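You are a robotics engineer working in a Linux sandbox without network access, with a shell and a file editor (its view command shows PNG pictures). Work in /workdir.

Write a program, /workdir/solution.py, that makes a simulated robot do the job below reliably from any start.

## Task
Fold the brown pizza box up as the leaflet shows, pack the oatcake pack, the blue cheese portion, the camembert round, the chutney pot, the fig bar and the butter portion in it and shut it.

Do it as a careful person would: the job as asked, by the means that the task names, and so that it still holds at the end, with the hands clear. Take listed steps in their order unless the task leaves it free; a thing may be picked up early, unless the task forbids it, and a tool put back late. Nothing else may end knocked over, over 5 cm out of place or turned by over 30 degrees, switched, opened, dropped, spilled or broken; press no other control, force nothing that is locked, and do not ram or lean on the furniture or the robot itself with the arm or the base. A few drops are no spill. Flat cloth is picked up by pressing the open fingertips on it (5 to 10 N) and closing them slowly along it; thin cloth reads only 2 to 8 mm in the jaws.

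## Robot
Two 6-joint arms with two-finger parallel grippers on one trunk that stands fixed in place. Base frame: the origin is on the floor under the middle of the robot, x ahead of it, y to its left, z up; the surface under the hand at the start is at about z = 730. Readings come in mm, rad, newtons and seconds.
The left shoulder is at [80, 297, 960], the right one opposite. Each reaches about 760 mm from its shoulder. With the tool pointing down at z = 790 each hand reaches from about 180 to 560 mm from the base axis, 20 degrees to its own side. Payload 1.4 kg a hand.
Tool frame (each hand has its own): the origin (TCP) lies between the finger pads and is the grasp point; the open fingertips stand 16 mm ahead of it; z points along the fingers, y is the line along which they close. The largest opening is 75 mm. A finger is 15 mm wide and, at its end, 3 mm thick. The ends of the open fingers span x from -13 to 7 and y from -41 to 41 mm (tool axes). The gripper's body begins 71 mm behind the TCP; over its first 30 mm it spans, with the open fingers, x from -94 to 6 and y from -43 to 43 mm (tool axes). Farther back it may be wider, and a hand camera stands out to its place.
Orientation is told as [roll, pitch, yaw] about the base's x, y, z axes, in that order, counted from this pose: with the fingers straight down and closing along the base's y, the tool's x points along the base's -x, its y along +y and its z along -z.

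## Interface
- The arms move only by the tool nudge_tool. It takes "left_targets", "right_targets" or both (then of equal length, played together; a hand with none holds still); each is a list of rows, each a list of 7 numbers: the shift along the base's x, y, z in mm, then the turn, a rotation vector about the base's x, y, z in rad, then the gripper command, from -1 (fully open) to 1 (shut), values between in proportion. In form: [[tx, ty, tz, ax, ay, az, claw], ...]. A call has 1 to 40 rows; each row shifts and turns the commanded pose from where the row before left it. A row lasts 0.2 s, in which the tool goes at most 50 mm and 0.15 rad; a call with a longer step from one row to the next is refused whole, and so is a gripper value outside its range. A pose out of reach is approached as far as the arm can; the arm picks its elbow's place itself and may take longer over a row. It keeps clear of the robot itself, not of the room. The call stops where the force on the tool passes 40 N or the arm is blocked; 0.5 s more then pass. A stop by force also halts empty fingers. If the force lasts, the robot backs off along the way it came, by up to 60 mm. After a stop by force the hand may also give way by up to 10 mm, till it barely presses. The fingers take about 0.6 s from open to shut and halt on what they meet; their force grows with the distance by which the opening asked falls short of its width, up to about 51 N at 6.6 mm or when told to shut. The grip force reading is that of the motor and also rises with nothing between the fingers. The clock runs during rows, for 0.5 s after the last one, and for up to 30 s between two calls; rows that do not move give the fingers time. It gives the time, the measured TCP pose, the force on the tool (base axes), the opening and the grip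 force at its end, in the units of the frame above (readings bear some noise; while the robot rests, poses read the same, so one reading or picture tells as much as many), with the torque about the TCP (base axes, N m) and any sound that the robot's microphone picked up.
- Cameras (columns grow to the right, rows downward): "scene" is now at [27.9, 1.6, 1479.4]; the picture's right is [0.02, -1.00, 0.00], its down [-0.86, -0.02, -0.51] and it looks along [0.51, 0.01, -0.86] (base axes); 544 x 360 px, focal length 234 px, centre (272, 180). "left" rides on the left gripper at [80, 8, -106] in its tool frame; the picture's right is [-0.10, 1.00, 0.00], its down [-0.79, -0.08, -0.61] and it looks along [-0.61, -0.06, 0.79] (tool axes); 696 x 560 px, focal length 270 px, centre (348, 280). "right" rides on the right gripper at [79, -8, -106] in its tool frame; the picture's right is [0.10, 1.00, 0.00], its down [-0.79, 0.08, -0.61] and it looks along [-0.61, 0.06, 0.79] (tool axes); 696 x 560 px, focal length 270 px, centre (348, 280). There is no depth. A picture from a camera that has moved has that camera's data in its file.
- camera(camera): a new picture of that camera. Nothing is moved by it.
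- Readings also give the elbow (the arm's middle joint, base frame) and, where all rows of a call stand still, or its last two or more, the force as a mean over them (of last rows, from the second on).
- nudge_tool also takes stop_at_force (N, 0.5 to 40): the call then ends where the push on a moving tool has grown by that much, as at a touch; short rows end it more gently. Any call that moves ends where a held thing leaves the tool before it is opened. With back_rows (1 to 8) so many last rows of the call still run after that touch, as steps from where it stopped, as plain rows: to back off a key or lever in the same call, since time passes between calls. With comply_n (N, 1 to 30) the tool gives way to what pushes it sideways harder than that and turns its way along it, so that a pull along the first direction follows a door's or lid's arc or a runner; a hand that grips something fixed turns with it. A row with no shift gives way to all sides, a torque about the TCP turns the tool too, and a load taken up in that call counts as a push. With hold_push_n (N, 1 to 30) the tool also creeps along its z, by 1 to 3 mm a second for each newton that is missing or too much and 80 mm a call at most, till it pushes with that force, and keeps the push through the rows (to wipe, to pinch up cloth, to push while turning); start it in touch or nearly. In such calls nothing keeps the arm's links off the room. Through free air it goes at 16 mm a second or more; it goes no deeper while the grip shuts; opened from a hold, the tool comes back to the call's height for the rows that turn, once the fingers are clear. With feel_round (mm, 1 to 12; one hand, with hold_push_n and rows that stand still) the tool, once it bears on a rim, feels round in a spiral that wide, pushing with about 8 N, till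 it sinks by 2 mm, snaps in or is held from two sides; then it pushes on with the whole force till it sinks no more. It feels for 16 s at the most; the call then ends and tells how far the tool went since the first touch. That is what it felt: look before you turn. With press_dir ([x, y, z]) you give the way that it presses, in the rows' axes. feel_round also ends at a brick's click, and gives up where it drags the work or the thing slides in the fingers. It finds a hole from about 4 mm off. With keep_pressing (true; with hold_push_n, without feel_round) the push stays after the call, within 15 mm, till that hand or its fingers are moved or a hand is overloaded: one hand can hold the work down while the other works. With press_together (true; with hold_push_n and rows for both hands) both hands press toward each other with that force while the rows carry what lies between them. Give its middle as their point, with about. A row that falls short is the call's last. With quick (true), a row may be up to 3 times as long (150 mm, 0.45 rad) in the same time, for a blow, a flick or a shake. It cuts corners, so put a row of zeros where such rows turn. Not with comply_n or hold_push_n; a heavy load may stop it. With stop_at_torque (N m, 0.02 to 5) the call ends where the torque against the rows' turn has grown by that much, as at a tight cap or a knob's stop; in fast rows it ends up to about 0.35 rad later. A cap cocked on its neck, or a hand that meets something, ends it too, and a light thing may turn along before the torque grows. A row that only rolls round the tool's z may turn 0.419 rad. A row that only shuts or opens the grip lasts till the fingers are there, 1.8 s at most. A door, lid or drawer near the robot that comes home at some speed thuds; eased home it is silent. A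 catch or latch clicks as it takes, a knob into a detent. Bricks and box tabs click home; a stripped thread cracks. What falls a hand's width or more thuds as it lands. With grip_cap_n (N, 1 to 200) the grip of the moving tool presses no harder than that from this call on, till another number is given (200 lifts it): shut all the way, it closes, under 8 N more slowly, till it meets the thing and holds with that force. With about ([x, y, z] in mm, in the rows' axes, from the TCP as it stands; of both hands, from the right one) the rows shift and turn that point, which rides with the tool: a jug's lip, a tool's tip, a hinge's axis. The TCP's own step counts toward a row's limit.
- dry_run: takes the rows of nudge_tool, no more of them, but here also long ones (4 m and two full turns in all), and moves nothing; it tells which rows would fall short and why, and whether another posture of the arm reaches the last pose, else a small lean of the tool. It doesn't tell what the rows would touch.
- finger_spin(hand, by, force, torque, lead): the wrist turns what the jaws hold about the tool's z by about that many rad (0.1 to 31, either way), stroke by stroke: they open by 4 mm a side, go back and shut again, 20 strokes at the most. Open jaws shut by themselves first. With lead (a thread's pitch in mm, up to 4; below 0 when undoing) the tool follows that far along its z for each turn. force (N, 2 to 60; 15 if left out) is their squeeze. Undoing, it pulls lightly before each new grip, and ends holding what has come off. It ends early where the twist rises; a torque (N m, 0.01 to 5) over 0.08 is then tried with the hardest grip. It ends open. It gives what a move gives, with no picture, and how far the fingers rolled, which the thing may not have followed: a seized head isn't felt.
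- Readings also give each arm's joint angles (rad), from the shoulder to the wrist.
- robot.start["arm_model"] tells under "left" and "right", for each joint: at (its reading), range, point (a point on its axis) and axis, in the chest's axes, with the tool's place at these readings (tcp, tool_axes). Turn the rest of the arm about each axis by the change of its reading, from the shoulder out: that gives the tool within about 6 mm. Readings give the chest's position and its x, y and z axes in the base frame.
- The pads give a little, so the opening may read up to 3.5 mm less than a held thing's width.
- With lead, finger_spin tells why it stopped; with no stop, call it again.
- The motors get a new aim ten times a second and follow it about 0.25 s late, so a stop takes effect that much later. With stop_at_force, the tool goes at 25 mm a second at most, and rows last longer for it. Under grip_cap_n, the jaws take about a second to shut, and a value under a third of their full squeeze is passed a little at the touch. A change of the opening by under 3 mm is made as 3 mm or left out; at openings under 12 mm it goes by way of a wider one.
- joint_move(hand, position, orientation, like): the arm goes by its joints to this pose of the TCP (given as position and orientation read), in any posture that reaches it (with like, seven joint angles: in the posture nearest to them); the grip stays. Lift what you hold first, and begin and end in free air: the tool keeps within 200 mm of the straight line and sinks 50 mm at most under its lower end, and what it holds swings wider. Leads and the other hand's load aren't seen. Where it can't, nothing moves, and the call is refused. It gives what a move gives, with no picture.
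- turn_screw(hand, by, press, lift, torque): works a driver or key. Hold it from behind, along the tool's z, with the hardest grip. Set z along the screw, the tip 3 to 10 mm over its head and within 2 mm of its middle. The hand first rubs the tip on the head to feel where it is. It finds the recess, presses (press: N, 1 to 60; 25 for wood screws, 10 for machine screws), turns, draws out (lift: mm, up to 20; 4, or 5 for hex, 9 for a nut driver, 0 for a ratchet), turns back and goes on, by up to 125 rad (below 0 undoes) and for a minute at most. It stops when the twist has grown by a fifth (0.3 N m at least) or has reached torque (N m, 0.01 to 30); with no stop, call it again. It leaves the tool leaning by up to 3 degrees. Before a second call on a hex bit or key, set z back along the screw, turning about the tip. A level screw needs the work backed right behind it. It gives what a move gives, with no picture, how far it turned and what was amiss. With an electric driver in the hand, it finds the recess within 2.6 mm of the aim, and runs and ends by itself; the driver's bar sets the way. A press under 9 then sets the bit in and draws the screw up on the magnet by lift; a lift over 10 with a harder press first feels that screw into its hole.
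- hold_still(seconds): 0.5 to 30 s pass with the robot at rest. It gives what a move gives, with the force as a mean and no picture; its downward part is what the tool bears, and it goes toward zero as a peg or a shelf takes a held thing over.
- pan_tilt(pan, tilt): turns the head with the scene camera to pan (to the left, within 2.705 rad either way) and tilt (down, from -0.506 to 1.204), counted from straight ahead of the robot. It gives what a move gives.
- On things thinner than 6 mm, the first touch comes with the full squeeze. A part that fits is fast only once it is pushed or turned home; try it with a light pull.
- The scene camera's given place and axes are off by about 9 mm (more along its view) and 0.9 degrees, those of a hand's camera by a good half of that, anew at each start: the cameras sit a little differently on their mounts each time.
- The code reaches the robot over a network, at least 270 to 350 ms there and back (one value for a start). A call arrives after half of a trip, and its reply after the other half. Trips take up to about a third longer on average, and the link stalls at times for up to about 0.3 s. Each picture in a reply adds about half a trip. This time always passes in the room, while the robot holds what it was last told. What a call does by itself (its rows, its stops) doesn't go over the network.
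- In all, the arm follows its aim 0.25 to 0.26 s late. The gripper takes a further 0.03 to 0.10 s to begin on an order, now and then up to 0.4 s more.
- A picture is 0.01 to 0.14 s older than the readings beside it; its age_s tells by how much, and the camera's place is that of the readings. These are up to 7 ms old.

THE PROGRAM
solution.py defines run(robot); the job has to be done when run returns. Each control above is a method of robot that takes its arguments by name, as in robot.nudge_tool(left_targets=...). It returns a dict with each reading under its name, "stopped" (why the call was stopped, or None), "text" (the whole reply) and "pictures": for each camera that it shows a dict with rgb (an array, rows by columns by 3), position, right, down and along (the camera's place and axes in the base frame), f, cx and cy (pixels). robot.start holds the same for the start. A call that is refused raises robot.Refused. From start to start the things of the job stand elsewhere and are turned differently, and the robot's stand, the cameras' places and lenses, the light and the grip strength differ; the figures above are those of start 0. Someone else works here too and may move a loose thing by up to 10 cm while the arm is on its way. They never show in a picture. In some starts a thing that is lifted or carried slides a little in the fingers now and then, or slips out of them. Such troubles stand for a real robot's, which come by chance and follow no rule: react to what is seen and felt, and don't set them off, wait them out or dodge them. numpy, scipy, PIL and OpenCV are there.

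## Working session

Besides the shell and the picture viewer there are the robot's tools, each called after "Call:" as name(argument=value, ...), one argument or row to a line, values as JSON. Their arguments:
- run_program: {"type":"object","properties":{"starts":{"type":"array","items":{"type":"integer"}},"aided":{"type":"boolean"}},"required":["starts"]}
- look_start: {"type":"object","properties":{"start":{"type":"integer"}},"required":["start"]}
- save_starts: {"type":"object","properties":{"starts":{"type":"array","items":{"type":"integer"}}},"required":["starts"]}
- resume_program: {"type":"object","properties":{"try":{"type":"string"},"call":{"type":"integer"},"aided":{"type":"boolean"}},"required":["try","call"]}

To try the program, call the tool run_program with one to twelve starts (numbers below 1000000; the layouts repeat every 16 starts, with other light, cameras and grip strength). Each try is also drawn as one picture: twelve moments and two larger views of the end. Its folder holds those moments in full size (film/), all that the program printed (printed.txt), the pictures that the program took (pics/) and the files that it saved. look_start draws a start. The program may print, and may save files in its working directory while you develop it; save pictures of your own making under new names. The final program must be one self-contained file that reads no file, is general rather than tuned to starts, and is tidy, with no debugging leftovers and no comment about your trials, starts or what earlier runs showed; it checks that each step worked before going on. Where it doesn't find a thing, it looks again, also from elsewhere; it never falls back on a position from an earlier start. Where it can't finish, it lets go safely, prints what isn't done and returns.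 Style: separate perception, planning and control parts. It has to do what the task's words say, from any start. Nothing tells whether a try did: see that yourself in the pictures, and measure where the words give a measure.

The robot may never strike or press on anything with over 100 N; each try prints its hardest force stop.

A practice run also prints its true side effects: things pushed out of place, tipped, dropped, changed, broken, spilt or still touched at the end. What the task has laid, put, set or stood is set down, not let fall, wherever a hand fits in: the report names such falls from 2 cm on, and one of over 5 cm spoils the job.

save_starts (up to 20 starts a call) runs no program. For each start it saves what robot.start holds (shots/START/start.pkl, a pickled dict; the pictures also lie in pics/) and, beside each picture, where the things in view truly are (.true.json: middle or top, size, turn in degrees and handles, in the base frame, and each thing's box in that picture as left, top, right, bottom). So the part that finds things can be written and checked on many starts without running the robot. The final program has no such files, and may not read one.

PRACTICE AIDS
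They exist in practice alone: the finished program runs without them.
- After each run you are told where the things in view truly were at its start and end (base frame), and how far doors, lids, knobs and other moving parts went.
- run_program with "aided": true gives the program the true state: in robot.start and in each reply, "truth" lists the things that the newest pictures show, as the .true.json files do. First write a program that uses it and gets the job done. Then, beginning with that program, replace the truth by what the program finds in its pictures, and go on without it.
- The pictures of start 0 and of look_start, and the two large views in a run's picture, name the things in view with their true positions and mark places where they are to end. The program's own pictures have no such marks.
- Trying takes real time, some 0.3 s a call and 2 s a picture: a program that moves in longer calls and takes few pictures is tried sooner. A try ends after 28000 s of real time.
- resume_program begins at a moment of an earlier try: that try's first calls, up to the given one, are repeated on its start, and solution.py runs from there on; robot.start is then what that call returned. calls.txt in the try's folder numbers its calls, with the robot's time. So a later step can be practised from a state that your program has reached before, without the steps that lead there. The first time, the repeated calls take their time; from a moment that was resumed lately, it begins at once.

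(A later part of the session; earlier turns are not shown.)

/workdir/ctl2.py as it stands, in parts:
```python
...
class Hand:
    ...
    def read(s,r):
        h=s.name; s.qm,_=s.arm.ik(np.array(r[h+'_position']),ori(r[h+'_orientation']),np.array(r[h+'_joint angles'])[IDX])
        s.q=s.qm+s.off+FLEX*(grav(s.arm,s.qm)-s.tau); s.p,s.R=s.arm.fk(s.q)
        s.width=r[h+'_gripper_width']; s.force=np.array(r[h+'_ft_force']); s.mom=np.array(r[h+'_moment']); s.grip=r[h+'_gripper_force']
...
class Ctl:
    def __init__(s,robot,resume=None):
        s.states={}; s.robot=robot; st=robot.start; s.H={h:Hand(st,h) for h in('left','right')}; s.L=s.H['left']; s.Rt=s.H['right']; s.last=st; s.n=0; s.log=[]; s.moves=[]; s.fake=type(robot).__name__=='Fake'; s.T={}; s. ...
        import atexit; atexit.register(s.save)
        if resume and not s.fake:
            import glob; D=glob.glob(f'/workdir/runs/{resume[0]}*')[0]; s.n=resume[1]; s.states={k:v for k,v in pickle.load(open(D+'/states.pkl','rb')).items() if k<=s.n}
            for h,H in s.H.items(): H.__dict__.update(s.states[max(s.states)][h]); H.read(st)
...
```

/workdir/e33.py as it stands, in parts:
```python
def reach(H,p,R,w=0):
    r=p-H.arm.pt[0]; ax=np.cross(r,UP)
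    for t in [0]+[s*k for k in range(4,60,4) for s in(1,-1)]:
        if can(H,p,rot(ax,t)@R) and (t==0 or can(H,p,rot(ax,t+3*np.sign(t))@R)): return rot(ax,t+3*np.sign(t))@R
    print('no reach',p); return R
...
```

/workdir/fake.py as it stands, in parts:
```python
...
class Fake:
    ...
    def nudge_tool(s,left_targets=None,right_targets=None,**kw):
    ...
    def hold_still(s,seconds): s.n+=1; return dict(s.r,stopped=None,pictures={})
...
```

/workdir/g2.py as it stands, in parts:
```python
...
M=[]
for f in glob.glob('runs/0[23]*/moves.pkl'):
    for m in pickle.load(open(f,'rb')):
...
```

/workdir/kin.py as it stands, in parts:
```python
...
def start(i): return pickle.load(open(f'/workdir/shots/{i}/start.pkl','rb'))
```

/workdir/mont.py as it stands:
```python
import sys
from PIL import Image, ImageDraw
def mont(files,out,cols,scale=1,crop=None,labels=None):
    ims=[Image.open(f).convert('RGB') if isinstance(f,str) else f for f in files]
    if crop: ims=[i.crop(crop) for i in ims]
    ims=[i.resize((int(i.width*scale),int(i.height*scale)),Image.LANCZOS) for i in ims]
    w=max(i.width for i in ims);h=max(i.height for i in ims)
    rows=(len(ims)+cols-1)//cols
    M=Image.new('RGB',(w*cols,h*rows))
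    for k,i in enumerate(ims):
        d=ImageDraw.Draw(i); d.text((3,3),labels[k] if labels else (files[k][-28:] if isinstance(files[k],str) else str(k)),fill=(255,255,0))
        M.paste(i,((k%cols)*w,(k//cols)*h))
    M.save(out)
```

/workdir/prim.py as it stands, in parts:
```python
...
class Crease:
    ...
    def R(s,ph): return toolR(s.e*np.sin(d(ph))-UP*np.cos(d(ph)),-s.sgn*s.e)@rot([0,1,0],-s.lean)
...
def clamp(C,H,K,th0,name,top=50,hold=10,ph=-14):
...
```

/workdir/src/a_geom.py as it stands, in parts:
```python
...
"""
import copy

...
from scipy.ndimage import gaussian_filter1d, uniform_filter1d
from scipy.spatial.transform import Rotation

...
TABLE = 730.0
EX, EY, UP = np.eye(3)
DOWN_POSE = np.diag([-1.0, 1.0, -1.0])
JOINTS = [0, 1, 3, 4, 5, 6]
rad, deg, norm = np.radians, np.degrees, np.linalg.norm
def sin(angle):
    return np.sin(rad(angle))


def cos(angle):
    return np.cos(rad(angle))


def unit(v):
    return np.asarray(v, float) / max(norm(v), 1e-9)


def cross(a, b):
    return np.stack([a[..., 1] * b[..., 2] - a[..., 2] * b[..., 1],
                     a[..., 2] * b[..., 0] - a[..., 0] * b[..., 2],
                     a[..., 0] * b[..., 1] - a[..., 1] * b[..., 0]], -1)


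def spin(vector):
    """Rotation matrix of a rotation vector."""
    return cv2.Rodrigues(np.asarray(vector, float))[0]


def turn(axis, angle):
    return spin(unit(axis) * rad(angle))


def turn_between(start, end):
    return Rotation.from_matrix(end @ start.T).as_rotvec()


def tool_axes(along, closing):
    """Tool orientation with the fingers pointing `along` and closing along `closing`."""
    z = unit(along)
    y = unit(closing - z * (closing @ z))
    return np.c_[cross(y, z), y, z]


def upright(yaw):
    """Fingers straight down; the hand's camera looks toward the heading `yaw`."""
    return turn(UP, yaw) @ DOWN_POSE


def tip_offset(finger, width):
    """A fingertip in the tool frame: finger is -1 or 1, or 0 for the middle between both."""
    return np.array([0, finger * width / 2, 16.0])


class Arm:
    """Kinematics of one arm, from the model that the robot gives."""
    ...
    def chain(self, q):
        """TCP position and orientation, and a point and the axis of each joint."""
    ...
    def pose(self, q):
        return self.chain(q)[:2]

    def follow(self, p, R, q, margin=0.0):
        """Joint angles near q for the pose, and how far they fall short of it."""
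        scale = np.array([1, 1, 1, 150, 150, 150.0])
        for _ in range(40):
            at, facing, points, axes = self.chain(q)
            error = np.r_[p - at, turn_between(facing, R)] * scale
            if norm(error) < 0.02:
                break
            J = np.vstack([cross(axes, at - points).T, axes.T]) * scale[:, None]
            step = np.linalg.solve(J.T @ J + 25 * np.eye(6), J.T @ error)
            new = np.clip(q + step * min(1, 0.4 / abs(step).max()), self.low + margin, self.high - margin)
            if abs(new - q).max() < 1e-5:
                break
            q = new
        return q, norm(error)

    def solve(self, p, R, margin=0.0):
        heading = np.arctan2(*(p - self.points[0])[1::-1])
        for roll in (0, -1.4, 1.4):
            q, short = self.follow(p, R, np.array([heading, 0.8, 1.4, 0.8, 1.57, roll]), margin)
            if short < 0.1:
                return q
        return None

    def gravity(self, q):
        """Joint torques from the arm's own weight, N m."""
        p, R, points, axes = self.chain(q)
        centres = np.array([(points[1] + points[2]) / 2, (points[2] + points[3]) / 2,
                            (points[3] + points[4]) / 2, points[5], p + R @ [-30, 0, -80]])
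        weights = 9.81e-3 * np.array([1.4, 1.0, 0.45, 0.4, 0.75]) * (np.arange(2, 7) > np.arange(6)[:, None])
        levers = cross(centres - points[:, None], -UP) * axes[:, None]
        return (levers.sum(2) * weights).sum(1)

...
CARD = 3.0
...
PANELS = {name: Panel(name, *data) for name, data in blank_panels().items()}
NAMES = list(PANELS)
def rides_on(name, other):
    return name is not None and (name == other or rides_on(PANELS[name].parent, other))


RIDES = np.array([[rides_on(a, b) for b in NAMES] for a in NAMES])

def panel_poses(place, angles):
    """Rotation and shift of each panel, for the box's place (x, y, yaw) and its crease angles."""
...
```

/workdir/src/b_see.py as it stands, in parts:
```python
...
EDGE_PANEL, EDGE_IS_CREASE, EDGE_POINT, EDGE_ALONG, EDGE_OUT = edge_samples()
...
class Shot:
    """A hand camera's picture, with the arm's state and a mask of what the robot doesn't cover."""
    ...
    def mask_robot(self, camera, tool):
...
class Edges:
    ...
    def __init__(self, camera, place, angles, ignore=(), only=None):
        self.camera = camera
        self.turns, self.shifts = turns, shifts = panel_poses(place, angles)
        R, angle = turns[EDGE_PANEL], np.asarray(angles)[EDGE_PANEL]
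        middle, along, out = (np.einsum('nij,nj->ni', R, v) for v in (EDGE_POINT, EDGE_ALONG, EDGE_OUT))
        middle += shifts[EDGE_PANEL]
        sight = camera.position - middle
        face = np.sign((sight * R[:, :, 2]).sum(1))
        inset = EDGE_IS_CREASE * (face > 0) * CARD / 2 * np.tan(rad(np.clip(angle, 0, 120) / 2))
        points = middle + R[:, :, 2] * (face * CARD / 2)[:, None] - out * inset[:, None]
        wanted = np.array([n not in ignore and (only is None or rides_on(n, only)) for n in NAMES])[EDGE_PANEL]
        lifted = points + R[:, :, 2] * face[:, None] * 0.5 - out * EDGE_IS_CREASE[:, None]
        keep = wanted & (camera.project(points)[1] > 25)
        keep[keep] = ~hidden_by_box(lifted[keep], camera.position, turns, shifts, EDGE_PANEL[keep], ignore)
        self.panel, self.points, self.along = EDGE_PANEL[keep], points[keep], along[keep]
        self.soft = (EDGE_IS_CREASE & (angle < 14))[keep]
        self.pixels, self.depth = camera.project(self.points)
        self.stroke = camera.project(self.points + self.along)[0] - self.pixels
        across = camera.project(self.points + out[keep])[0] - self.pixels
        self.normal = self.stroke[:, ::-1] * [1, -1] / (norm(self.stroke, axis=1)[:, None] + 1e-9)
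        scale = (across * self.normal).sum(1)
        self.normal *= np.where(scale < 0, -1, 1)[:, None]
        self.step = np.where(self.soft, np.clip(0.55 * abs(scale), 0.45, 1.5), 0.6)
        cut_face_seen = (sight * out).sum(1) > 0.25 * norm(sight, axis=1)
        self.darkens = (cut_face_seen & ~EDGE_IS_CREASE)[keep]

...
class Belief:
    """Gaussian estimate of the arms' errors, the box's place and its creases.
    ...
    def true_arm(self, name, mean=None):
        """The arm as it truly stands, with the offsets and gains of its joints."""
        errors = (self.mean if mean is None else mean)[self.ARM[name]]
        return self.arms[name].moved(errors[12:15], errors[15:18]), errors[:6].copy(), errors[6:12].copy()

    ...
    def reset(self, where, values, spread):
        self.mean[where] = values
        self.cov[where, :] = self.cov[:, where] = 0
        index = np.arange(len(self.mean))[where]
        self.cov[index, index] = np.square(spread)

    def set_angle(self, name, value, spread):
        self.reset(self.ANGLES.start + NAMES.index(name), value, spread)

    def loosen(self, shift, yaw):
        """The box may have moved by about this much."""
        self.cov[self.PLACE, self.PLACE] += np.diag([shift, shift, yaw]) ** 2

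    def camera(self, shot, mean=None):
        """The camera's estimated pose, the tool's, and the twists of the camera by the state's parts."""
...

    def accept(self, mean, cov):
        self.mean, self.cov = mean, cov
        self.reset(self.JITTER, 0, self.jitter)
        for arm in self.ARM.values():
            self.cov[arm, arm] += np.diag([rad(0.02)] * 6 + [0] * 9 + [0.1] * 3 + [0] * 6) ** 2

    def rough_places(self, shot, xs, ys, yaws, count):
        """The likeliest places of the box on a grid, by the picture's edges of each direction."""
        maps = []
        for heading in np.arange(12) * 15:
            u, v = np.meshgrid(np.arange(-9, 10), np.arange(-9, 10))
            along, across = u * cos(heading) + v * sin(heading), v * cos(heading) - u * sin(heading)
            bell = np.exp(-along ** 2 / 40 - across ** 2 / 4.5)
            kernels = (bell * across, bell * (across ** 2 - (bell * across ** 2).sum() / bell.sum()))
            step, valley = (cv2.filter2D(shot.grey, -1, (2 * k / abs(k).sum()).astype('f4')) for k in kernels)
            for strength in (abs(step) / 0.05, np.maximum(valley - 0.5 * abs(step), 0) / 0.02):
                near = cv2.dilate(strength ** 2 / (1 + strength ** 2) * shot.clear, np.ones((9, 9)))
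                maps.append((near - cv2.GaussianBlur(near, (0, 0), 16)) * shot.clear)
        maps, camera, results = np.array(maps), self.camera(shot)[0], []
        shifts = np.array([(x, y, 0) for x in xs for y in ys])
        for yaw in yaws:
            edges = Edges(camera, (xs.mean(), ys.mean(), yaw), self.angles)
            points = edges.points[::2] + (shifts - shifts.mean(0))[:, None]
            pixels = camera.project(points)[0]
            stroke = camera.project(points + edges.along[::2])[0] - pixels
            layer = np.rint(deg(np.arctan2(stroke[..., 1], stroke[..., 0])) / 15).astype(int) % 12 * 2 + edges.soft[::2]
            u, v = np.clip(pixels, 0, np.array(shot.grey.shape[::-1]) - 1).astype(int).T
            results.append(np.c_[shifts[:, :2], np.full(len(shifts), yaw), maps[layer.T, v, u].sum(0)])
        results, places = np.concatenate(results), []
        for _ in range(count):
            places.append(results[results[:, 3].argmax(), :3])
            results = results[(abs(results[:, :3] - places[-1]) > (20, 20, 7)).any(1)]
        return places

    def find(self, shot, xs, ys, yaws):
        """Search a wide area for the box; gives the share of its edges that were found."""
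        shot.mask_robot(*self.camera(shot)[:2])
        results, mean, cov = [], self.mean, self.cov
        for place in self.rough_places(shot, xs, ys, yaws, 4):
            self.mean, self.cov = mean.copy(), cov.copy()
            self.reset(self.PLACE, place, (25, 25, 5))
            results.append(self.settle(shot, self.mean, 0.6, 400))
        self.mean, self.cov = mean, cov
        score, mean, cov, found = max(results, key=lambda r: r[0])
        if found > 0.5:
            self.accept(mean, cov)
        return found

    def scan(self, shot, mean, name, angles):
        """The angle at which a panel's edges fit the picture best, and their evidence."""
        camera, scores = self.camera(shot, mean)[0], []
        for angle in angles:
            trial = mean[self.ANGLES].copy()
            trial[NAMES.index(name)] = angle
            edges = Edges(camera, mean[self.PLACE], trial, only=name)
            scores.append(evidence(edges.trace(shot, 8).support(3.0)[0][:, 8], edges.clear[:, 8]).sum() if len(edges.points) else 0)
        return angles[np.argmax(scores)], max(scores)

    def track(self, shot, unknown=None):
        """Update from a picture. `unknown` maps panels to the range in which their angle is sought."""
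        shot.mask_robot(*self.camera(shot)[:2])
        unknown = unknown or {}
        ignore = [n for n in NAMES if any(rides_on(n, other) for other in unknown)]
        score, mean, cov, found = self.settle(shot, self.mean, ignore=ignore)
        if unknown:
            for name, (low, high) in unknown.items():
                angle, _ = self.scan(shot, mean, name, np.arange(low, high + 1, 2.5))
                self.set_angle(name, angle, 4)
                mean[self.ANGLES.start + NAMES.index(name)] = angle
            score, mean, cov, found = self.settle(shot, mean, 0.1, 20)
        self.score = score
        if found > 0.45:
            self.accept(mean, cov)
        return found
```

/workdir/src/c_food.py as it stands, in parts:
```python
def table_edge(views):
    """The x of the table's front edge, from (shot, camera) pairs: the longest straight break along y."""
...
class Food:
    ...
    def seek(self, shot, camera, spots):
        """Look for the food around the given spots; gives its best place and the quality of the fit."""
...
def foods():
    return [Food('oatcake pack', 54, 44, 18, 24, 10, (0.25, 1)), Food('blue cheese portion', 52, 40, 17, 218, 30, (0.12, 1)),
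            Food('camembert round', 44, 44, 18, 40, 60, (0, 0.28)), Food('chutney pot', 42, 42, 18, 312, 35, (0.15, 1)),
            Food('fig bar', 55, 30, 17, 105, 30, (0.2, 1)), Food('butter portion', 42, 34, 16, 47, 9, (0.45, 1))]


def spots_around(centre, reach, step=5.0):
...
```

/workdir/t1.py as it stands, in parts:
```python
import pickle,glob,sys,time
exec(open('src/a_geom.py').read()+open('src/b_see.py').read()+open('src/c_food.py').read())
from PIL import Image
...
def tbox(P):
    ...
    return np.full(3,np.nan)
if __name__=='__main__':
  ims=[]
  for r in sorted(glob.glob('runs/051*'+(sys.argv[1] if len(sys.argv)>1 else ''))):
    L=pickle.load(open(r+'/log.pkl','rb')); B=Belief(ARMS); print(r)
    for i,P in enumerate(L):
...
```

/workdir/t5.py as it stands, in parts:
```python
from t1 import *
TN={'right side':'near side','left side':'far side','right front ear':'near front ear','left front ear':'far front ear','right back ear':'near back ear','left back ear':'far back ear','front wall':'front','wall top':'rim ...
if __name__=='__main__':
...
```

```bash
cd /workdir; cat > t8.py <<'E'
exec(open('t1.py').read().split("if __name__")[0])
for r in sorted(glob.glob('runs/051*')):
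    S=pickle.load(open(r+'/states.pkl','rb')); M=pickle.load(open(r+'/moves.pkl','rb')); L=pickle.load(open(r+'/log.pkl','rb')); K=sorted(S)
    b0,b1=tbox(L[3]),tbox(L[7]); print(r[-2:],b0,b1,[l for l in open(r+'/printed.txt') if l.startswith('from')][0].split('goal')[1].strip(),end=' ')
    for h in('left','right'):
        o=[]
        for n,b in((14,b0),(15,b1)):
            m=M[K.index(n)][h]; A=ARMS[h]; p,R=A.pose(m[1]); t=p+R@[0,0,16]; g,Rg=A.pose(S[n][h]['goal']); g=g+Rg@[0,0,16]
            o+=[(turn(UP,-b[2])@(t-[*b[:2],0]))[:2]]
        print(h[0],'slip',(o[1]-o[0]).round(),'lag',(g-t)[:2].round(),end=' ')
    print()
E
python3 t8.py
```

```text
17 [ 403. -279.  -26.] [ 414. -296.   -9.] [ 420. -294.  730.] l slip [-15.  -7.] lag [6. 6.] r slip [47. 14.] lag [-10.   3.] 
18 [ 547. -152.  -22.] [ 520. -177.  -15.] [ 472. -185.  730.] l slip [-68. -34.] lag [5. 4.] r slip [  6. -11.] lag [-2. 10.] 
22 [ 533. -262.  -10.] [ 475. -271.   -6.] [ 458. -277.  730.] l slip [-28. -11.] lag [2. 3.] r slip [-6. -6.] lag [10.  4.] 
25 [ 461. -306.   -1.] [ 432. -318.   -1.] [ 420. -321.  730.] l slip [-7. -5.] lag [-4.  3.] r slip [-5. -4.] lag [-2.  6.] 
26 [ 396. -283.    2.] [ 424. -300.    2.] [ 420. -298.  730.] l slip [5. 2.] lag [-1. -1.] r slip [ 4. -7.] lag [-14.  10.] 
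27 [ 405. -174.  -35.] [ 426. -182.   -9.] [ 420. -189.  730.] l slip [-25. -16.] lag [ 4. 10.] r slip [24.  4.] lag [-0. -3.] 
28 [ 507. -186.   12.] [ 448. -200.    6.] [ 432. -201.  730.] l slip [-4. -2.] lag [6. 2.] r slip [-23.  -5.] lag [-10.   4.] 
31 [ 531. -108.  -23.] [ 488. -165.  -10.] [ 456. -185.  730.] l slip [-47. -36.] lag [6. 5.] r slip [  5. -19.] lag [-3.  6.] 
```

```bash
cd /workdir
python3 - <<'E'
exec(open('/workdir/t1.py').read().split("if __name__")[0])
for h,A in ARMS.items():
    print(h,A.home.round(2),deg(A.low),deg(A.high)); print(A.points,A.axes.round(2).tolist(),A.tcp)
    for p,y in(((400,A.points[0,1]+100,800),0),((400,A.points[0,1],800),40)): print(deg(A.solve(np.array(p,float),upright(y))))
E
```

```text
left [0.5 0.1 1.6 1.4 1.6 0.5] [-148.  -88.    2.  -88.    2. -118.] [173. 118. 175.  88. 178. 118.]
[[  59.9  300.   918.9]
 [  77.8  291.1  959.8]
 [ 108.   276.1 1221.6]
 [ 333.9  164.4 1233.4]
 [ 369.4  146.8 1159.5]
 [ 334.2  164.5 1124.1]] [[0.0, 0.0, -1.0], [0.44, 0.9, 0.0], [0.44, 0.9, 0.0], [0.44, 0.9, 0.0], [0.9, -0.44, 0.0], [-0.0, -0.0, 1.0]] [290.7 165.4 993. ]
[-14.6  37.4  97.2  45.4  90.  -14.6]
[ -4.3  33.3 104.1  42.5  90.   35.7]
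right [0.6 0.4 1.4 1.3 1.6 0.6] [-148.  -88.    2.  -88.    2. -118.] [173. 118. 175.  88. 178. 118.]
[[  59.9 -300.   918.9]
 [  75.9 -288.   959.8]
 [ 166.5 -220.  1198.3]
 [ 367.8  -69.  1182. ]
 [ 399.6  -45.1 1108.2]
 [ 368.2  -68.9 1072.7]] [[0.0, 0.0, 1.0], [-0.6, 0.8, 0.0], [-0.6, 0.8, 0.0], [-0.6, 0.8, 0.0], [-0.8, -0.6, -0.0], [0.0, -0.0, -1.0]] [324.7 -69.6 941.6]
[14.6 37.4 97.2 45.4 90.  14.6]
[  4.3  33.4 104.1  42.5  90.  -35.7]
```

```bash
cd /workdir; python3 - <<'E'
s=open('src/a_geom.py').read()
old=s[s.index("    def solve(self"):s.index("    def gravity")]
new='''    def solve(self, p, R, margin=0.0):
        """Joint angles for the pose, or None."""
        bearing = np.arctan2(*(p + R @ [-44, 0, -130] - self.points[0])[1::-1])
        roll = (bearing - np.arctan2(R[1, 1] - R[0, 0], R[1, 0] + R[0, 1]) * -1 - np.pi / 2 + np.pi) % (2 * np.pi) - np.pi
        side = np.sign(self.axes[0, 2])
        q, short = self.follow(p, R, np.array([side * bearing, 0.8, 1.4, 0.8, 1.57, side * np.clip(roll, -2, 2)]), margin)
        return q if short < 0.1 else None

'''
new=new.replace("""        roll = (bearing - np.arctan2(R[1, 1] - R[0, 0], R[1, 0] + R[0, 1]) * -1 - np.pi / 2 + np.pi) % (2 * np.pi) - np.pi
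""","""        heading = np.arctan2(-R[1, 0] - R[0, 1], R[1, 1] - R[0, 0])
        roll = (bearing - heading + np.pi) % (2 * np.pi) - np.pi
""")
s=s.replace(old,new)
s=s.replace("""        for _ in range(40):
            at, facing, points, axes = self.chain(q)
            error = np.r_[p - at, turn_between(facing, R)] * scale
            if norm(error) < 0.02:
                break
""","""        before = np.inf
        for _ in range(30):
            at, facing, points, axes = self.chain(q)
            error = np.r_[p - at, turn_between(facing, R)] * scale
            if norm(error) < 0.02 or abs(norm(error) / before - 1) < 0.005:
                break
            before = norm(error)
""").replace("""            new = np.clip(q + step * min(1, 0.4 / abs(step).max()), self.low + margin, self.high - margin)
            if abs(new - q).max() < 1e-5:
                break
            q = new
""","""            q = np.clip(q + step * min(1, 0.4 / abs(step).max()), self.low + margin, self.high - margin)
""").replace("    return Rotation.from_matrix(end @ start.T).as_rotvec()","    return cv2.Rodrigues(end @ start.T)[0][:, 0]")
open('src/a_geom.py','w').write(s)
E
python3 - <<'E'
exec(open('/workdir/t1.py').read().split("if __name__")[0])
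rng=np.random.default_rng(0)
for h,A in ARMS.items():
    n=bad=0; t=0
    while n<300:
        q=A.low+.03+(A.high-A.low-.06)*rng.random(6); p,R=A.pose(q)
        if p[0]<230 or not 735<p[2]<1020 or R[2,2]>-.4: continue
        n+=1; t0=time.time(); s=A.solve(p,R); t+=time.time()-t0; bad+=s is None
    t0=time.time(); [A.solve(np.array([700.,0,740+k]),upright(0)) for k in range(20)]
    print(h,bad,t/n,(time.time()-t0)/20)
print(turn_between(np.eye(3),spin([1e-4,0,2e-6]))*1e4,turn_between(np.eye(3),spin([1e-6,0,0]))*1e6)
E
```

```text
left 1 0.0007978216807047526 0.00393747091293335
right 2 0.000796048641204834 0.003882169723510742
[1. 0. 0.] [0. 0. 0.]
```

```bash
cd /workdir; cat > src/d_ctl.py <<'E'


# ======================================================================================= control

FRICTION = np.array([0.0048, 0.017, 0.012, 0.013, 0.012, 0.010])    # dead band of each joint, rad
STIFFNESS = np.array([80, 80, 80, 10, 10, 10.0])                     # N m / rad
FLEX = rad([0.2, 0.03, 0.11, 0.4, 0.32, 0.3])                        # bend that the readings miss, rad / N m
HOVER, SHUT, NONE = 72.0, 75.0, np.zeros(3)


class Interrupted(Exception):
    """A move was stopped, refused or is out of reach."""


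def clearance(spheres, others):
    return (norm(spheres[:, None, :3] - others[:, :3], axis=2) - spheres[:, None, 3] - others[:, 3]).min(initial=np.inf)


class Hand:
    """Turns aims for a fingertip (pose, width, push) into rows that allow for the arm's errors, sag and friction."""

    def __init__(self, name, start):
        self.name = name
        self.arm = self.nominal = Arm(start, name)
        self.offsets, self.gains = np.zeros((2, 6))
        self.aim = SimpleNamespace(width=75.0, squeeze=0.0, finger=0, load=0.0)
        self.restart(start)
        self.adrift = False

    def true_joints(self, joints):
        return joints + self.offsets + self.gains * (joints - self.arm.home)

    def nominal_joints(self, q):
        return (q - self.offsets + self.gains * self.arm.home) / (1 + self.gains)

    def calibrate(self, arm, offsets, gains):
        joints = self.nominal_joints(self.aim.q)
        self.arm, self.offsets, self.gains = arm, offsets, gains
        self.aim.q = self.true_joints(joints)
        self.sent = copy.copy(self.aim)

    def read(self, reply):
        self.read_pose = (np.array(reply[self.name + '_position']),
                          Rotation.from_euler('xyz', reply[self.name + '_orientation']).as_matrix() @ DOWN_POSE)
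        self.read_joints = self.nominal.follow(*self.read_pose, np.array(reply[self.name + '_joint angles'])[JOINTS], -0.1)[0]
        self.bent_joints = self.read_joints + FLEX * (self.arm.gravity(self.read_joints) - self.aim.torque)
        self.width, self.grip = reply[self.name + '_gripper_width'], reply[self.name + '_gripper_force']

    def restart(self, reply):
        """Aim at where the arm is, as the robot does after a stop."""
        aim = self.aim
        aim.torque, aim.lead, aim.force, aim.moment = np.zeros(6), np.zeros(6), NONE, NONE
        self.read(reply)
        aim.q, aim.plain, aim.pose = self.q, self.read_joints, self.read_pose
        self.rows, self.sent, self.adrift = [], copy.copy(aim), True

    def cancel(self):
        self.rows, self.aim = [], copy.copy(self.sent)

    @property
    def q(self):
        return self.true_joints(self.bent_joints)

    def tip(self, finger=0):
        """Where the fingertip is, and the tool's orientation."""
        p, R = self.arm.pose(self.q)
        return p + R @ tip_offset(finger, self.width), R

    def aimed_tip(self, finger=0):
        p, R = self.arm.pose(self.aim.q)
        return p + R @ tip_offset(finger, self.aim.width), R

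    def spheres(self):
        return self.arm.spheres(self.aim.q, self.aim.width)

    def holds(self, least, most):
        return least <= self.width <= most

    def joints_for(self, point, R, finger=0, width=0.0):
        """Joint angles that put the fingertip there, clear of their limits and of the trunk, or None."""
        q = self.arm.solve(point - R @ tip_offset(finger, width), R)
        if q is None:
            return None
        joints, (x, _, z, radius) = self.nominal_joints(q), self.arm.spheres(q, width)[12:].T
        free = np.minimum(joints - self.arm.low, self.arm.high - joints).min() > 0.03
        trunk = np.hypot(np.maximum(x - 135, 0), np.maximum(abs(z - 845) - 45, 0)) - radius
        return q if free and trunk.min() > 15 else None

    def reaches(self, point, R, finger=0, width=0.0):
        return self.joints_for(point, R, finger, width) is not None

    def bearing(self, point):
        return deg(np.arctan2(*(point - self.arm.points[0])[1::-1]))

    def leaned(self, point, R):
        """The orientation nearest to R, leaning to or from the shoulder, in which the point is reached."""
        axis = cross(point - self.arm.points[0], UP)
        for lean in sorted(range(-45, 70, 3), key=abs):
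            if self.reaches(point, turn(axis, lean) @ R):
                return turn(axis, lean) @ R
        raise Interrupted('out of reach')

    def claw(self):
        return float(np.clip(1 - 2 * (self.aim.width - self.aim.squeeze) / 75, -1, 1))

    def add_row(self, q, lead=1.0):
        aim = self.aim
        p, R, points, axes = self.arm.chain(q)
        aim.torque = cross(axes, p + R @ tip_offset(aim.load, aim.width) - points) @ aim.force / 1000 + axes @ aim.moment
        plain = self.nominal_joints(q) - FLEX * self.arm.gravity(q) + aim.torque * (FLEX + 1 / STIFFNESS)
        aim.lead = np.clip(aim.lead + 4 * (plain - aim.plain), -FRICTION * lead, FRICTION * lead)
        pose = self.nominal.pose(np.clip(plain + aim.lead, self.arm.low + 0.01, self.arm.high - 0.01))
        step = np.r_[pose[0] - aim.pose[0], turn_between(aim.pose[1], pose[1])]
        count = int(max(norm(step[:3]) / 49, norm(step[3:]) / 0.148)) + 1
        self.rows += [[*map(float, step / count), self.claw()]] * count
        aim.q, aim.plain, aim.pose = q, plain, pose

    def rest(self, count):
        self.rows += [[0.0] * 6 + [self.claw()]] * count

    def go(self, point=None, R=None, width=None, squeeze=0.0, finger=None, force=NONE, moment=NONE, load=None,
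           speed=120.0, swing=0.55):
        """Move the fingertip straight to a point, where it pushes with `force` and twists with `moment`.

        What is left out stays, but for the push. `load` shares the push between the fingers (-1 to 1)."""
        aim, old = self.aim, copy.copy(self.aim)
        aim.finger = aim.finger if finger is None else finger
        start, facing = self.aimed_tip(aim.finger)
        point, rotation = start if point is None else point, NONE if R is None else turn_between(facing, R)
        width, aim.squeeze = (aim.width, aim.squeeze) if width is None else (width, squeeze)
        ends = {'width': width, 'force': force, 'moment': moment, 'load': aim.finger if load is None else load}
        count = int(max(max(norm(point - start), abs(width - old.width)) / speed / 0.2, norm(rotation) / swing / 0.2,
                        norm(force - old.force) / 4)) + 1
        for share in np.arange(1, count + 1) / count:
            for key, end in ends.items():
                setattr(aim, key, getattr(old, key) + (end - getattr(old, key)) * share)
            R = spin(rotation * share) @ facing
            q, short = self.arm.follow(start + (point - start) * share - R @ tip_offset(aim.finger, aim.width), R, aim.q)
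            if short > 15:
                raise Interrupted('out of reach')
            self.add_row(q)

    def route(self, target, height):
        """Joint angles on the way to `target`: up to the height if need be, across, and down."""
        (start, _), end = self.aimed_tip(), self.arm.pose(target)
        end = end[0] + end[1] @ tip_offset(0, 0)
        corners = [start, np.r_[start[:2], max(start[2], TABLE + height)], np.r_[end[:2], max(end[2], TABLE + height)], end]
        postures, path = [self.aim.q, self.aim.q, target, target], []
        for a, b, qa, qb in zip(corners, corners[1:], postures, postures[1:]):
            swing = max(norm(turn_between(self.arm.pose(qa)[1], self.arm.pose(qb)[1])), 0.8 * abs(qb - qa).max())
            count = int(np.ceil(max(norm(b - a) / 45, swing / 0.14) - 0.05))
            for share in np.arange(1, count + 1) / max(count, 1):
                q = qa + (qb - qa) * share
                R = self.arm.pose(q)[1]
                path.append(self.arm.follow(a + (b - a) * share - R @ tip_offset(0, 0), R, q, 0.04)[0])
        return path + [target]

    def travel(self, point, R, width, finger, obstacles):
        """Go through free air, as low as the obstacles (spheres) allow."""
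        target = self.joints_for(point, R, finger, 0 if width is None else width)
        if target is None:
            raise Interrupted('out of reach')
        aim, ends, routes = self.aim, [self.aim.q, target], []
        wanted = min([12] + [clearance(self.arm.spheres(q, aim.width), obstacles) - 2 for q in ends])
        for height in (HOVER, 130, 200, 270, 330):
            path = self.route(target, height)
            routes.append((min(wanted, *(clearance(self.arm.spheres(q, aim.width), obstacles) for q in path)), -height, path))
            if routes[-1][0] == wanted:
                break
        aim.force, aim.moment, aim.finger = NONE, NONE, finger
        for q in max(routes, key=lambda r: r[:2])[2]:
            if width is not None and self.aimed_tip()[0][2] > TABLE + HOVER - 15:
                aim.width, aim.squeeze = width, 0.0
            self.add_row(q)
        if width is not None:
            aim.width, aim.squeeze = width, 0.0
        self.rest(2)


class Body:
    """Both hands, and the calls to the robot."""

    def __init__(self, robot):
        self.robot = robot
        self.hands = self.left, self.right = Hand('left', robot.start), Hand('right', robot.start)
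        self.reply, self.heard = robot.start, ''

    def other(self, hand):
        return self.left if hand is self.right else self.right

    def take(self, reply):
        self.reply = reply
        self.heard += str(reply.get('heard', ''))
        for hand in self.hands:
            hand.read(reply)
            hand.adrift |= any(key.startswith(hand.name + ' hand out of reach') for key in reply)

    def play(self, cap=None):
        """Send the rows that the hands have gathered; `cap` limits their grip from here on."""
        moving = [hand for hand in self.hands if hand.rows]
        count = max([len(hand.rows) for hand in moving], default=0)
        for hand in moving:
            hand.rest(count - len(hand.rows))
        for first in range(0, count, 40):
            call = {hand.name + '_targets': hand.rows[first:first + 40] for hand in moving}
            try:
                self.take(self.robot.nudge_tool(**call, **({} if cap is None else {'grip_cap_n': cap})))
                trouble = self.reply['stopped']
            except self.robot.Refused as refusal:
                trouble = str(refusal)
            if trouble:
                for hand in moving:
                    hand.restart(self.reply)
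                raise Interrupted(trouble)
        for hand in moving:
            hand.rows, hand.sent = [], copy.copy(hand.aim)

    def wait(self, seconds):
        self.play()
        self.take(self.robot.hold_still(seconds=seconds))

    def settle(self, hand, cap=None):
        """Play the rows, then take out what the joints' friction has left of the way."""
        self.play(cap)
        for _ in range(2):
            if norm((hand.tip()[0] - hand.aimed_tip()[0])[:2]) < 2.5:
                break
            hand.aim.lead = hand.aim.lead + hand.aim.q - hand.q
            hand.add_row(hand.aim.q, lead=1.8)
            hand.rest(1)
            self.play()

    def regain(self, hand):
        """In free air: make the robot's commanded pose known again after a stop."""
        position, R = hand.aim.pose
        angles = Rotation.from_matrix(R @ DOWN_POSE).as_euler('xyz')
        try:
            self.take(self.robot.joint_move(hand=hand.name, position=position.tolist(), orientation=angles.tolist(),
                                            like=list(self.reply[hand.name + '_joint angles'])))
            hand.adrift = False
        except self.robot.Refused:
            hand.adrift = True

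    def withdraw(self, hand):
        """Let go, draw the fingers out along themselves and rise."""
        hand.restart(self.reply)
        for step in range(4):
            point, R = hand.tip()
            rise = TABLE + HOVER - point[2]
            if step and rise < 12:
                break
            try:
                if step == 0:
                    hand.go(width=min(hand.width + 22, 75), finger=0)
                    hand.rest(2)
                    point = point - 35 * R[:, 2]
                    hand.go(point, hand.leaned(point, R), speed=70)
                point = point + UP * max(TABLE + HOVER + 5 - point[2], 10)
                hand.go(point, hand.leaned(point, R))
                hand.rest(1)
                self.play(cap=200)
            except Interrupted:
                hand.cancel()
            hand.restart(self.reply)
        self.regain(hand)

    def shoot(self, hand):
        self.play()
        other = self.other(hand)
        picture = self.robot.camera(camera=hand.name)['pictures'][hand.name]
        return Shot(picture, hand.name, hand.nominal, hand.read_joints, hand.bent_joints, hand.width,
                    other.arm.spheres(other.q, other.width))
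E
sed -i 's/^import copy$/import copy\nfrom types import SimpleNamespace/' src/a_geom.py
```

```text
(no output)
```

```bash
cd /workdir; cat > src/e_plan.py <<'E'


# ====================================================================================== planning

class Unfinished(Exception):
    """A step failed in all its attempts."""


class Frame:
    """The box's axes at a place (x, y, yaw)."""

    def __init__(self, place):
        self.place, self.R = np.array(place, float), turn(UP, place[2])
        self.origin, self.X, self.Y = np.array([place[0], place[1], TABLE]), self.R[:, 0], self.R[:, 1]

    def at(self, x, y, z):
        return self.origin + self.R @ (x, y, z)

    def local(self, points):
        return (points - self.origin) @ self.R

    def front_tool(self, roll, lean):
        """Jaws across the front wall; the fingers point to the front by `roll`, away from the robot by `lean`."""
        along = (self.Y * sin(roll) - UP * cos(roll)) * cos(lean) + self.X * sin(lean)
        return tool_axes(along, self.Y * cos(roll) + UP * sin(roll))

    def on_lid(self, back, lid, x, along, height):
        """A point of the lid for these angles of back wall and lid, `height` off its inner face."""
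        wall, top, normal = (np.array([0, -cos(a), sin(a)]) for a in (back, back + lid, back + lid + 90))
        return self.at(*(np.array([x, -99.2, CARD / 2]) + 49 * wall + along * top + height * normal))


class Crease:
    """The spot where a crease of the lying blank is worked, and the finger that stands inside it."""

    SPOTS = {'near side': (-94, 0, -1), 'far side': (94, 0, 1), 'inner': (-25, 151.5, -1), 'flap': (-25, -336.5, 1),
             'near wing': (-89.6, -257, -1), 'far wing': (89.6, -257, 1)}

    def __init__(self, name, place):
        frame, (x, y, self.finger) = Frame(place), self.SPOTS[name]
        self.name, self.length = name, PANELS[name].length
        self.point, self.out = frame.at(x, y, CARD), frame.R @ PANELS[name].out
        self.axis = cross(self.out, UP)

    def tool(self, roll, lean=0):
        """Jaws across the crease, rolled the way that the panel folds."""
        return tool_axes(self.out * sin(roll) - UP * cos(roll), -self.finger * self.out) @ turn(EY, -lean)

    def astride(self, roll, height, aside=0):
        """Tool pose with the fingertips `height` up a panel that stands at 90 + roll degrees."""
        R = self.tool(roll)
        return self.point - UP * CARD / 2 - height * R[:, 2] - aside * self.finger * R[:, 1], R

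    def place_for(self, x, yaw):
        """The box's place that has this spot at x, and at its present y."""
        return np.r_[(x, self.point[1]) - (turn(UP, yaw) @ [*self.SPOTS[self.name][:2], 0])[:2], yaw]


class Site:
    """Places for the box that suit the arms' reach and keep clear of the table's edge, the tray and the back."""

    def __init__(self, edge, back, tray):
        self.edge = edge
        self.near_crease = max(edge - 4, 314)
        far_x, near_x = np.clip(back - 150, edge + 55, 405), max(edge + 100, 400)
        self.walls = np.array([far_x, min(-220, tray - 232), 0])
        self.front = np.array([near_x, min(-130, tray - 232), 0])
        lid_y = min(-90, tray - 135)
        self.rolled = np.array([near_x, max(self.front[1], min(lid_y, -130)), 0])
        self.near_wing = np.array([self.near_crease + 98, lid_y, 0])
        self.far_wing = np.array([far_x, lid_y, 0])
        self.packing = np.array([max(edge + 95, 405), lid_y, 0])


def first(options, test):
    for option in options:
        if test(option):
            return option
    raise Interrupted('out of reach')


class Bench:
    """What all steps share: looking, going about, moving the box and trying again."""

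    PARK = {'left': (np.array([300, 370, 930.0]), upright(0)), 'right': (np.array([270, -560, 930.0]), upright(-30))}

    def __init__(self, robot):
        self.body = Body(robot)
        self.left, self.right = self.body.hands
        self.belief = Belief({hand.name: hand.nominal for hand in self.body.hands})
        self.foods, self.site, self.doubts, self.located = foods(), None, {}, False
        self.calibrate()

    @property
    def frame(self):
        return Frame(self.belief.place)

    def calibrate(self):
        for hand in self.body.hands:
            hand.calibrate(*self.belief.true_arm(hand.name))

    def persist(self, step, tries, *arguments):
        """Repeat a step till it reports that it is done; after a mishap, free the hands first."""
        for _ in range(tries):
            try:
                if step(*arguments):
                    return
            except Interrupted:
                self.free_hands()
        raise Unfinished

    def free_hands(self):
        for hand in self.body.hands:
            hand.cancel()
        for hand in self.body.hands:
            if hand.adrift or hand.aim.squeeze or hand.tip()[0][2] < TABLE + HOVER - 15:
                self.body.withdraw(hand)
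        self.belief.loosen(10, 3)

    def travel(self, hand, point, R, width=None, finger=0):
        if hand.adrift and not hand.rows and hand.tip()[0][2] > TABLE + HOVER - 20:
            self.body.regain(hand)
        turns, shifts = panel_poses(self.belief.place, self.belief.angles)
        box = np.einsum('nij,nj->ni', turns[EDGE_PANEL], EDGE_POINT) + shifts[EDGE_PANEL]
        box = box[(box[:, 2] > TABLE + 30) & self.located]
        hand.travel(point, R, width, finger, np.r_[np.c_[box, np.full(len(box), 2)], self.body.other(hand).spheres()])

    def hover(self, hand, point, heading):
        self.travel(hand, point, hand.leaned(point, upright(heading)), 75)

    def park(self, hand):
        if norm(hand.aimed_tip()[0] - self.PARK[hand.name][0]) > 30:
            self.travel(hand, *self.PARK[hand.name])

    def expect(self, name, angle, low=None, high=None):
        """Note what a crease should be at now; with a range, it is sought there at the next inspection."""
        self.belief.set_angle(name, angle, 3)
        self.doubts.pop(name, None)
        if low is not None:
            self.doubts[name] = (low, high)

    def look(self, hand, measure=()):
        """Update the belief from where the hand is, and seek the named creases. Gives the shot, or None."""
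        shot = self.body.shoot(hand)
        unknown = {name: self.doubts[name] for name in measure if name in self.doubts}
        if not self.belief.track(shot, unknown, [name for name in self.doubts if name not in unknown]):
            return None
        self.doubts = {name: span for name, span in self.doubts.items() if name not in unknown}
        self.calibrate()
        return shot

    def inspect(self, hand, spot, heading, measure=()):
        """Look at the box with the fingertips at a spot of its frame; search for it if it isn't there."""
        for _ in range(2):
            self.hover(hand, self.frame.at(*spot), self.belief.place[2] + heading)
            shot = self.look(hand, measure)
            if shot:
                return shot
            self.search()
        raise Interrupted('box not recognised')

    def confirm(self, hand):
        """Look from where the hand is, before it acts."""
        if not self.look(hand):
            self.free_hands()
            self.search()
            raise Interrupted('box not where expected')

    def search(self):
        """Find the box from high up, wherever it lies on the table."""
        self.park(self.left)
        for x, y, heading in ((380, -270, 0), (370, -170, 10), (340, -380, 15)):
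            self.hover(self.right, np.array([x, y, 985.0]), heading)
            shot = self.body.shoot(self.right)
            if self.belief.find(shot, np.arange(280, 640, 8.0), np.arange(-420, 40, 8.0), np.arange(-45, 40, 3.0), self.doubts):
                self.located = True
                self.calibrate()
                return shot
        raise Interrupted('box not found')

    def seek_foods(self, shot, wanted, spots, least=0.5):
        """Update the places of those foods that show near the spots; gives the others."""
        camera, missing = self.belief.camera(shot)[0], []
        for food in wanted:
            place, quality = food.seek(shot, camera, spots)
            if quality > least:
                food.place = place
            else:
                missing.append(food)
        return missing

    def food_shot(self, hand):
        shot = self.body.shoot(hand)
        shot.mask_robot(*self.belief.camera(shot)[:2])
        return shot

    def scout(self, wanted):
        """Look for foods over the tray's side of the table, from one place after another."""
        for x, y, heading in ((370, 130, -20), (420, 210, -10), (330, 20, -20), (300, 200, 10), (420, 60, -60)):
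            if wanted:
                self.hover(self.left, np.array([x, y, 930.0]), heading)
                wanted = self.seek_foods(self.food_shot(self.left), wanted, spots_around((460, 130), 250))
        return wanted

    def survey(self):
        """Find box, foods and table edge; the views from all sides also calibrate the arms."""
        shots = [self.search(), self.inspect(self.right, (-20, -150, 115), 70)]
        self.hover(self.left, np.array([370, 130, 945.0]), -20)
        shots += [self.inspect(self.right, (-30, -90, 95), -30), self.look(self.left) or self.food_shot(self.left)]
        missing = self.scout(self.seek_foods(shots[-1], self.foods, spots_around((460, 130), 250)))
        places = np.array([food.place[:2] for food in self.foods if food not in missing], 'f4')
        if len(places) < 4:
            return False
        centre, size, angle = cv2.minAreaRect(places)
        tray = cv2.boxPoints((centre, np.add(size, 100), angle))[:, 1].min()
        turns, shifts = panel_poses(self.belief.place, self.belief.angles)
        blank = EDGE_POINT @ turns[0].T + shifts[0]
        edge = table_edge([(shot, self.belief.camera(shot)[0]) for shot in shots])
        self.site = Site(edge, blank[:, 0].max(), max(tray, blank[:, 1].max()))
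        self.park(self.left)
        return True

    def drag(self, shift):
        """Slide the flat blank under a fingertip."""
        hand, start = self.right, self.frame.at(-35, -55, CARD)
        end = start + 1.1 * shift
        facing = upright(hand.bearing(start))
        R, last = hand.leaned(start + 3 * UP, hand.leaned(start + HOVER * UP, facing)), hand.leaned(end, facing)
        self.travel(hand, start + HOVER * UP, R, 12)
        hand.go(start + 6 * UP, speed=90)
        hand.go(start, force=-9 * UP)
        hand.go(start + 4 * unit(shift), force=3.5 * unit(shift) - 9 * UP)
        hand.go(end, last, force=3.5 * unit(shift) - 9 * UP, speed=50)
        hand.rest(1)
        hand.go()
        hand.go(end + HOVER * UP, hand.leaned(end + HOVER * UP, last))
        self.body.play()
        self.belief.place[:2] += shift[:2]
        self.belief.loosen(6 + 0.15 * norm(shift), 3)

    def grip_near_side(self, y, lean):
        hand, frame = self.right, self.frame
        crease, point = Crease('near side', frame.place), frame.at(-94, y, 23)
        self.travel(hand, point + 52 * UP + 3 * crease.out, crease.tool(1, lean), 50)
        hand.go(point + 3 * crease.out, speed=80)
        hand.go(point, width=3, squeeze=SHUT)
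        hand.rest(4)
        self.body.play(cap=200)
        if not hand.holds(1, 10):
            raise Interrupted('missed the side wall')

    def shift(self, hands, end, start=None):
        """Carry the held box over the table to another place."""
        start = self.frame if start is None else Frame(start)
        way = end - start.place
        count = int(norm(way * [1, 1, 5]) / 20) + 1
        for hand in hands:
            (point, R), force = hand.aimed_tip(hand.aim.finger), hand.aim.force
            for share in np.arange(1, count + 1) / count:
                frame = Frame(start.place + way * share)
                hand.go(frame.at(*start.local(point)), frame.R @ start.R.T @ R, force=force, speed=200)
            hand.rest(1)
        self.belief.place[:] = end
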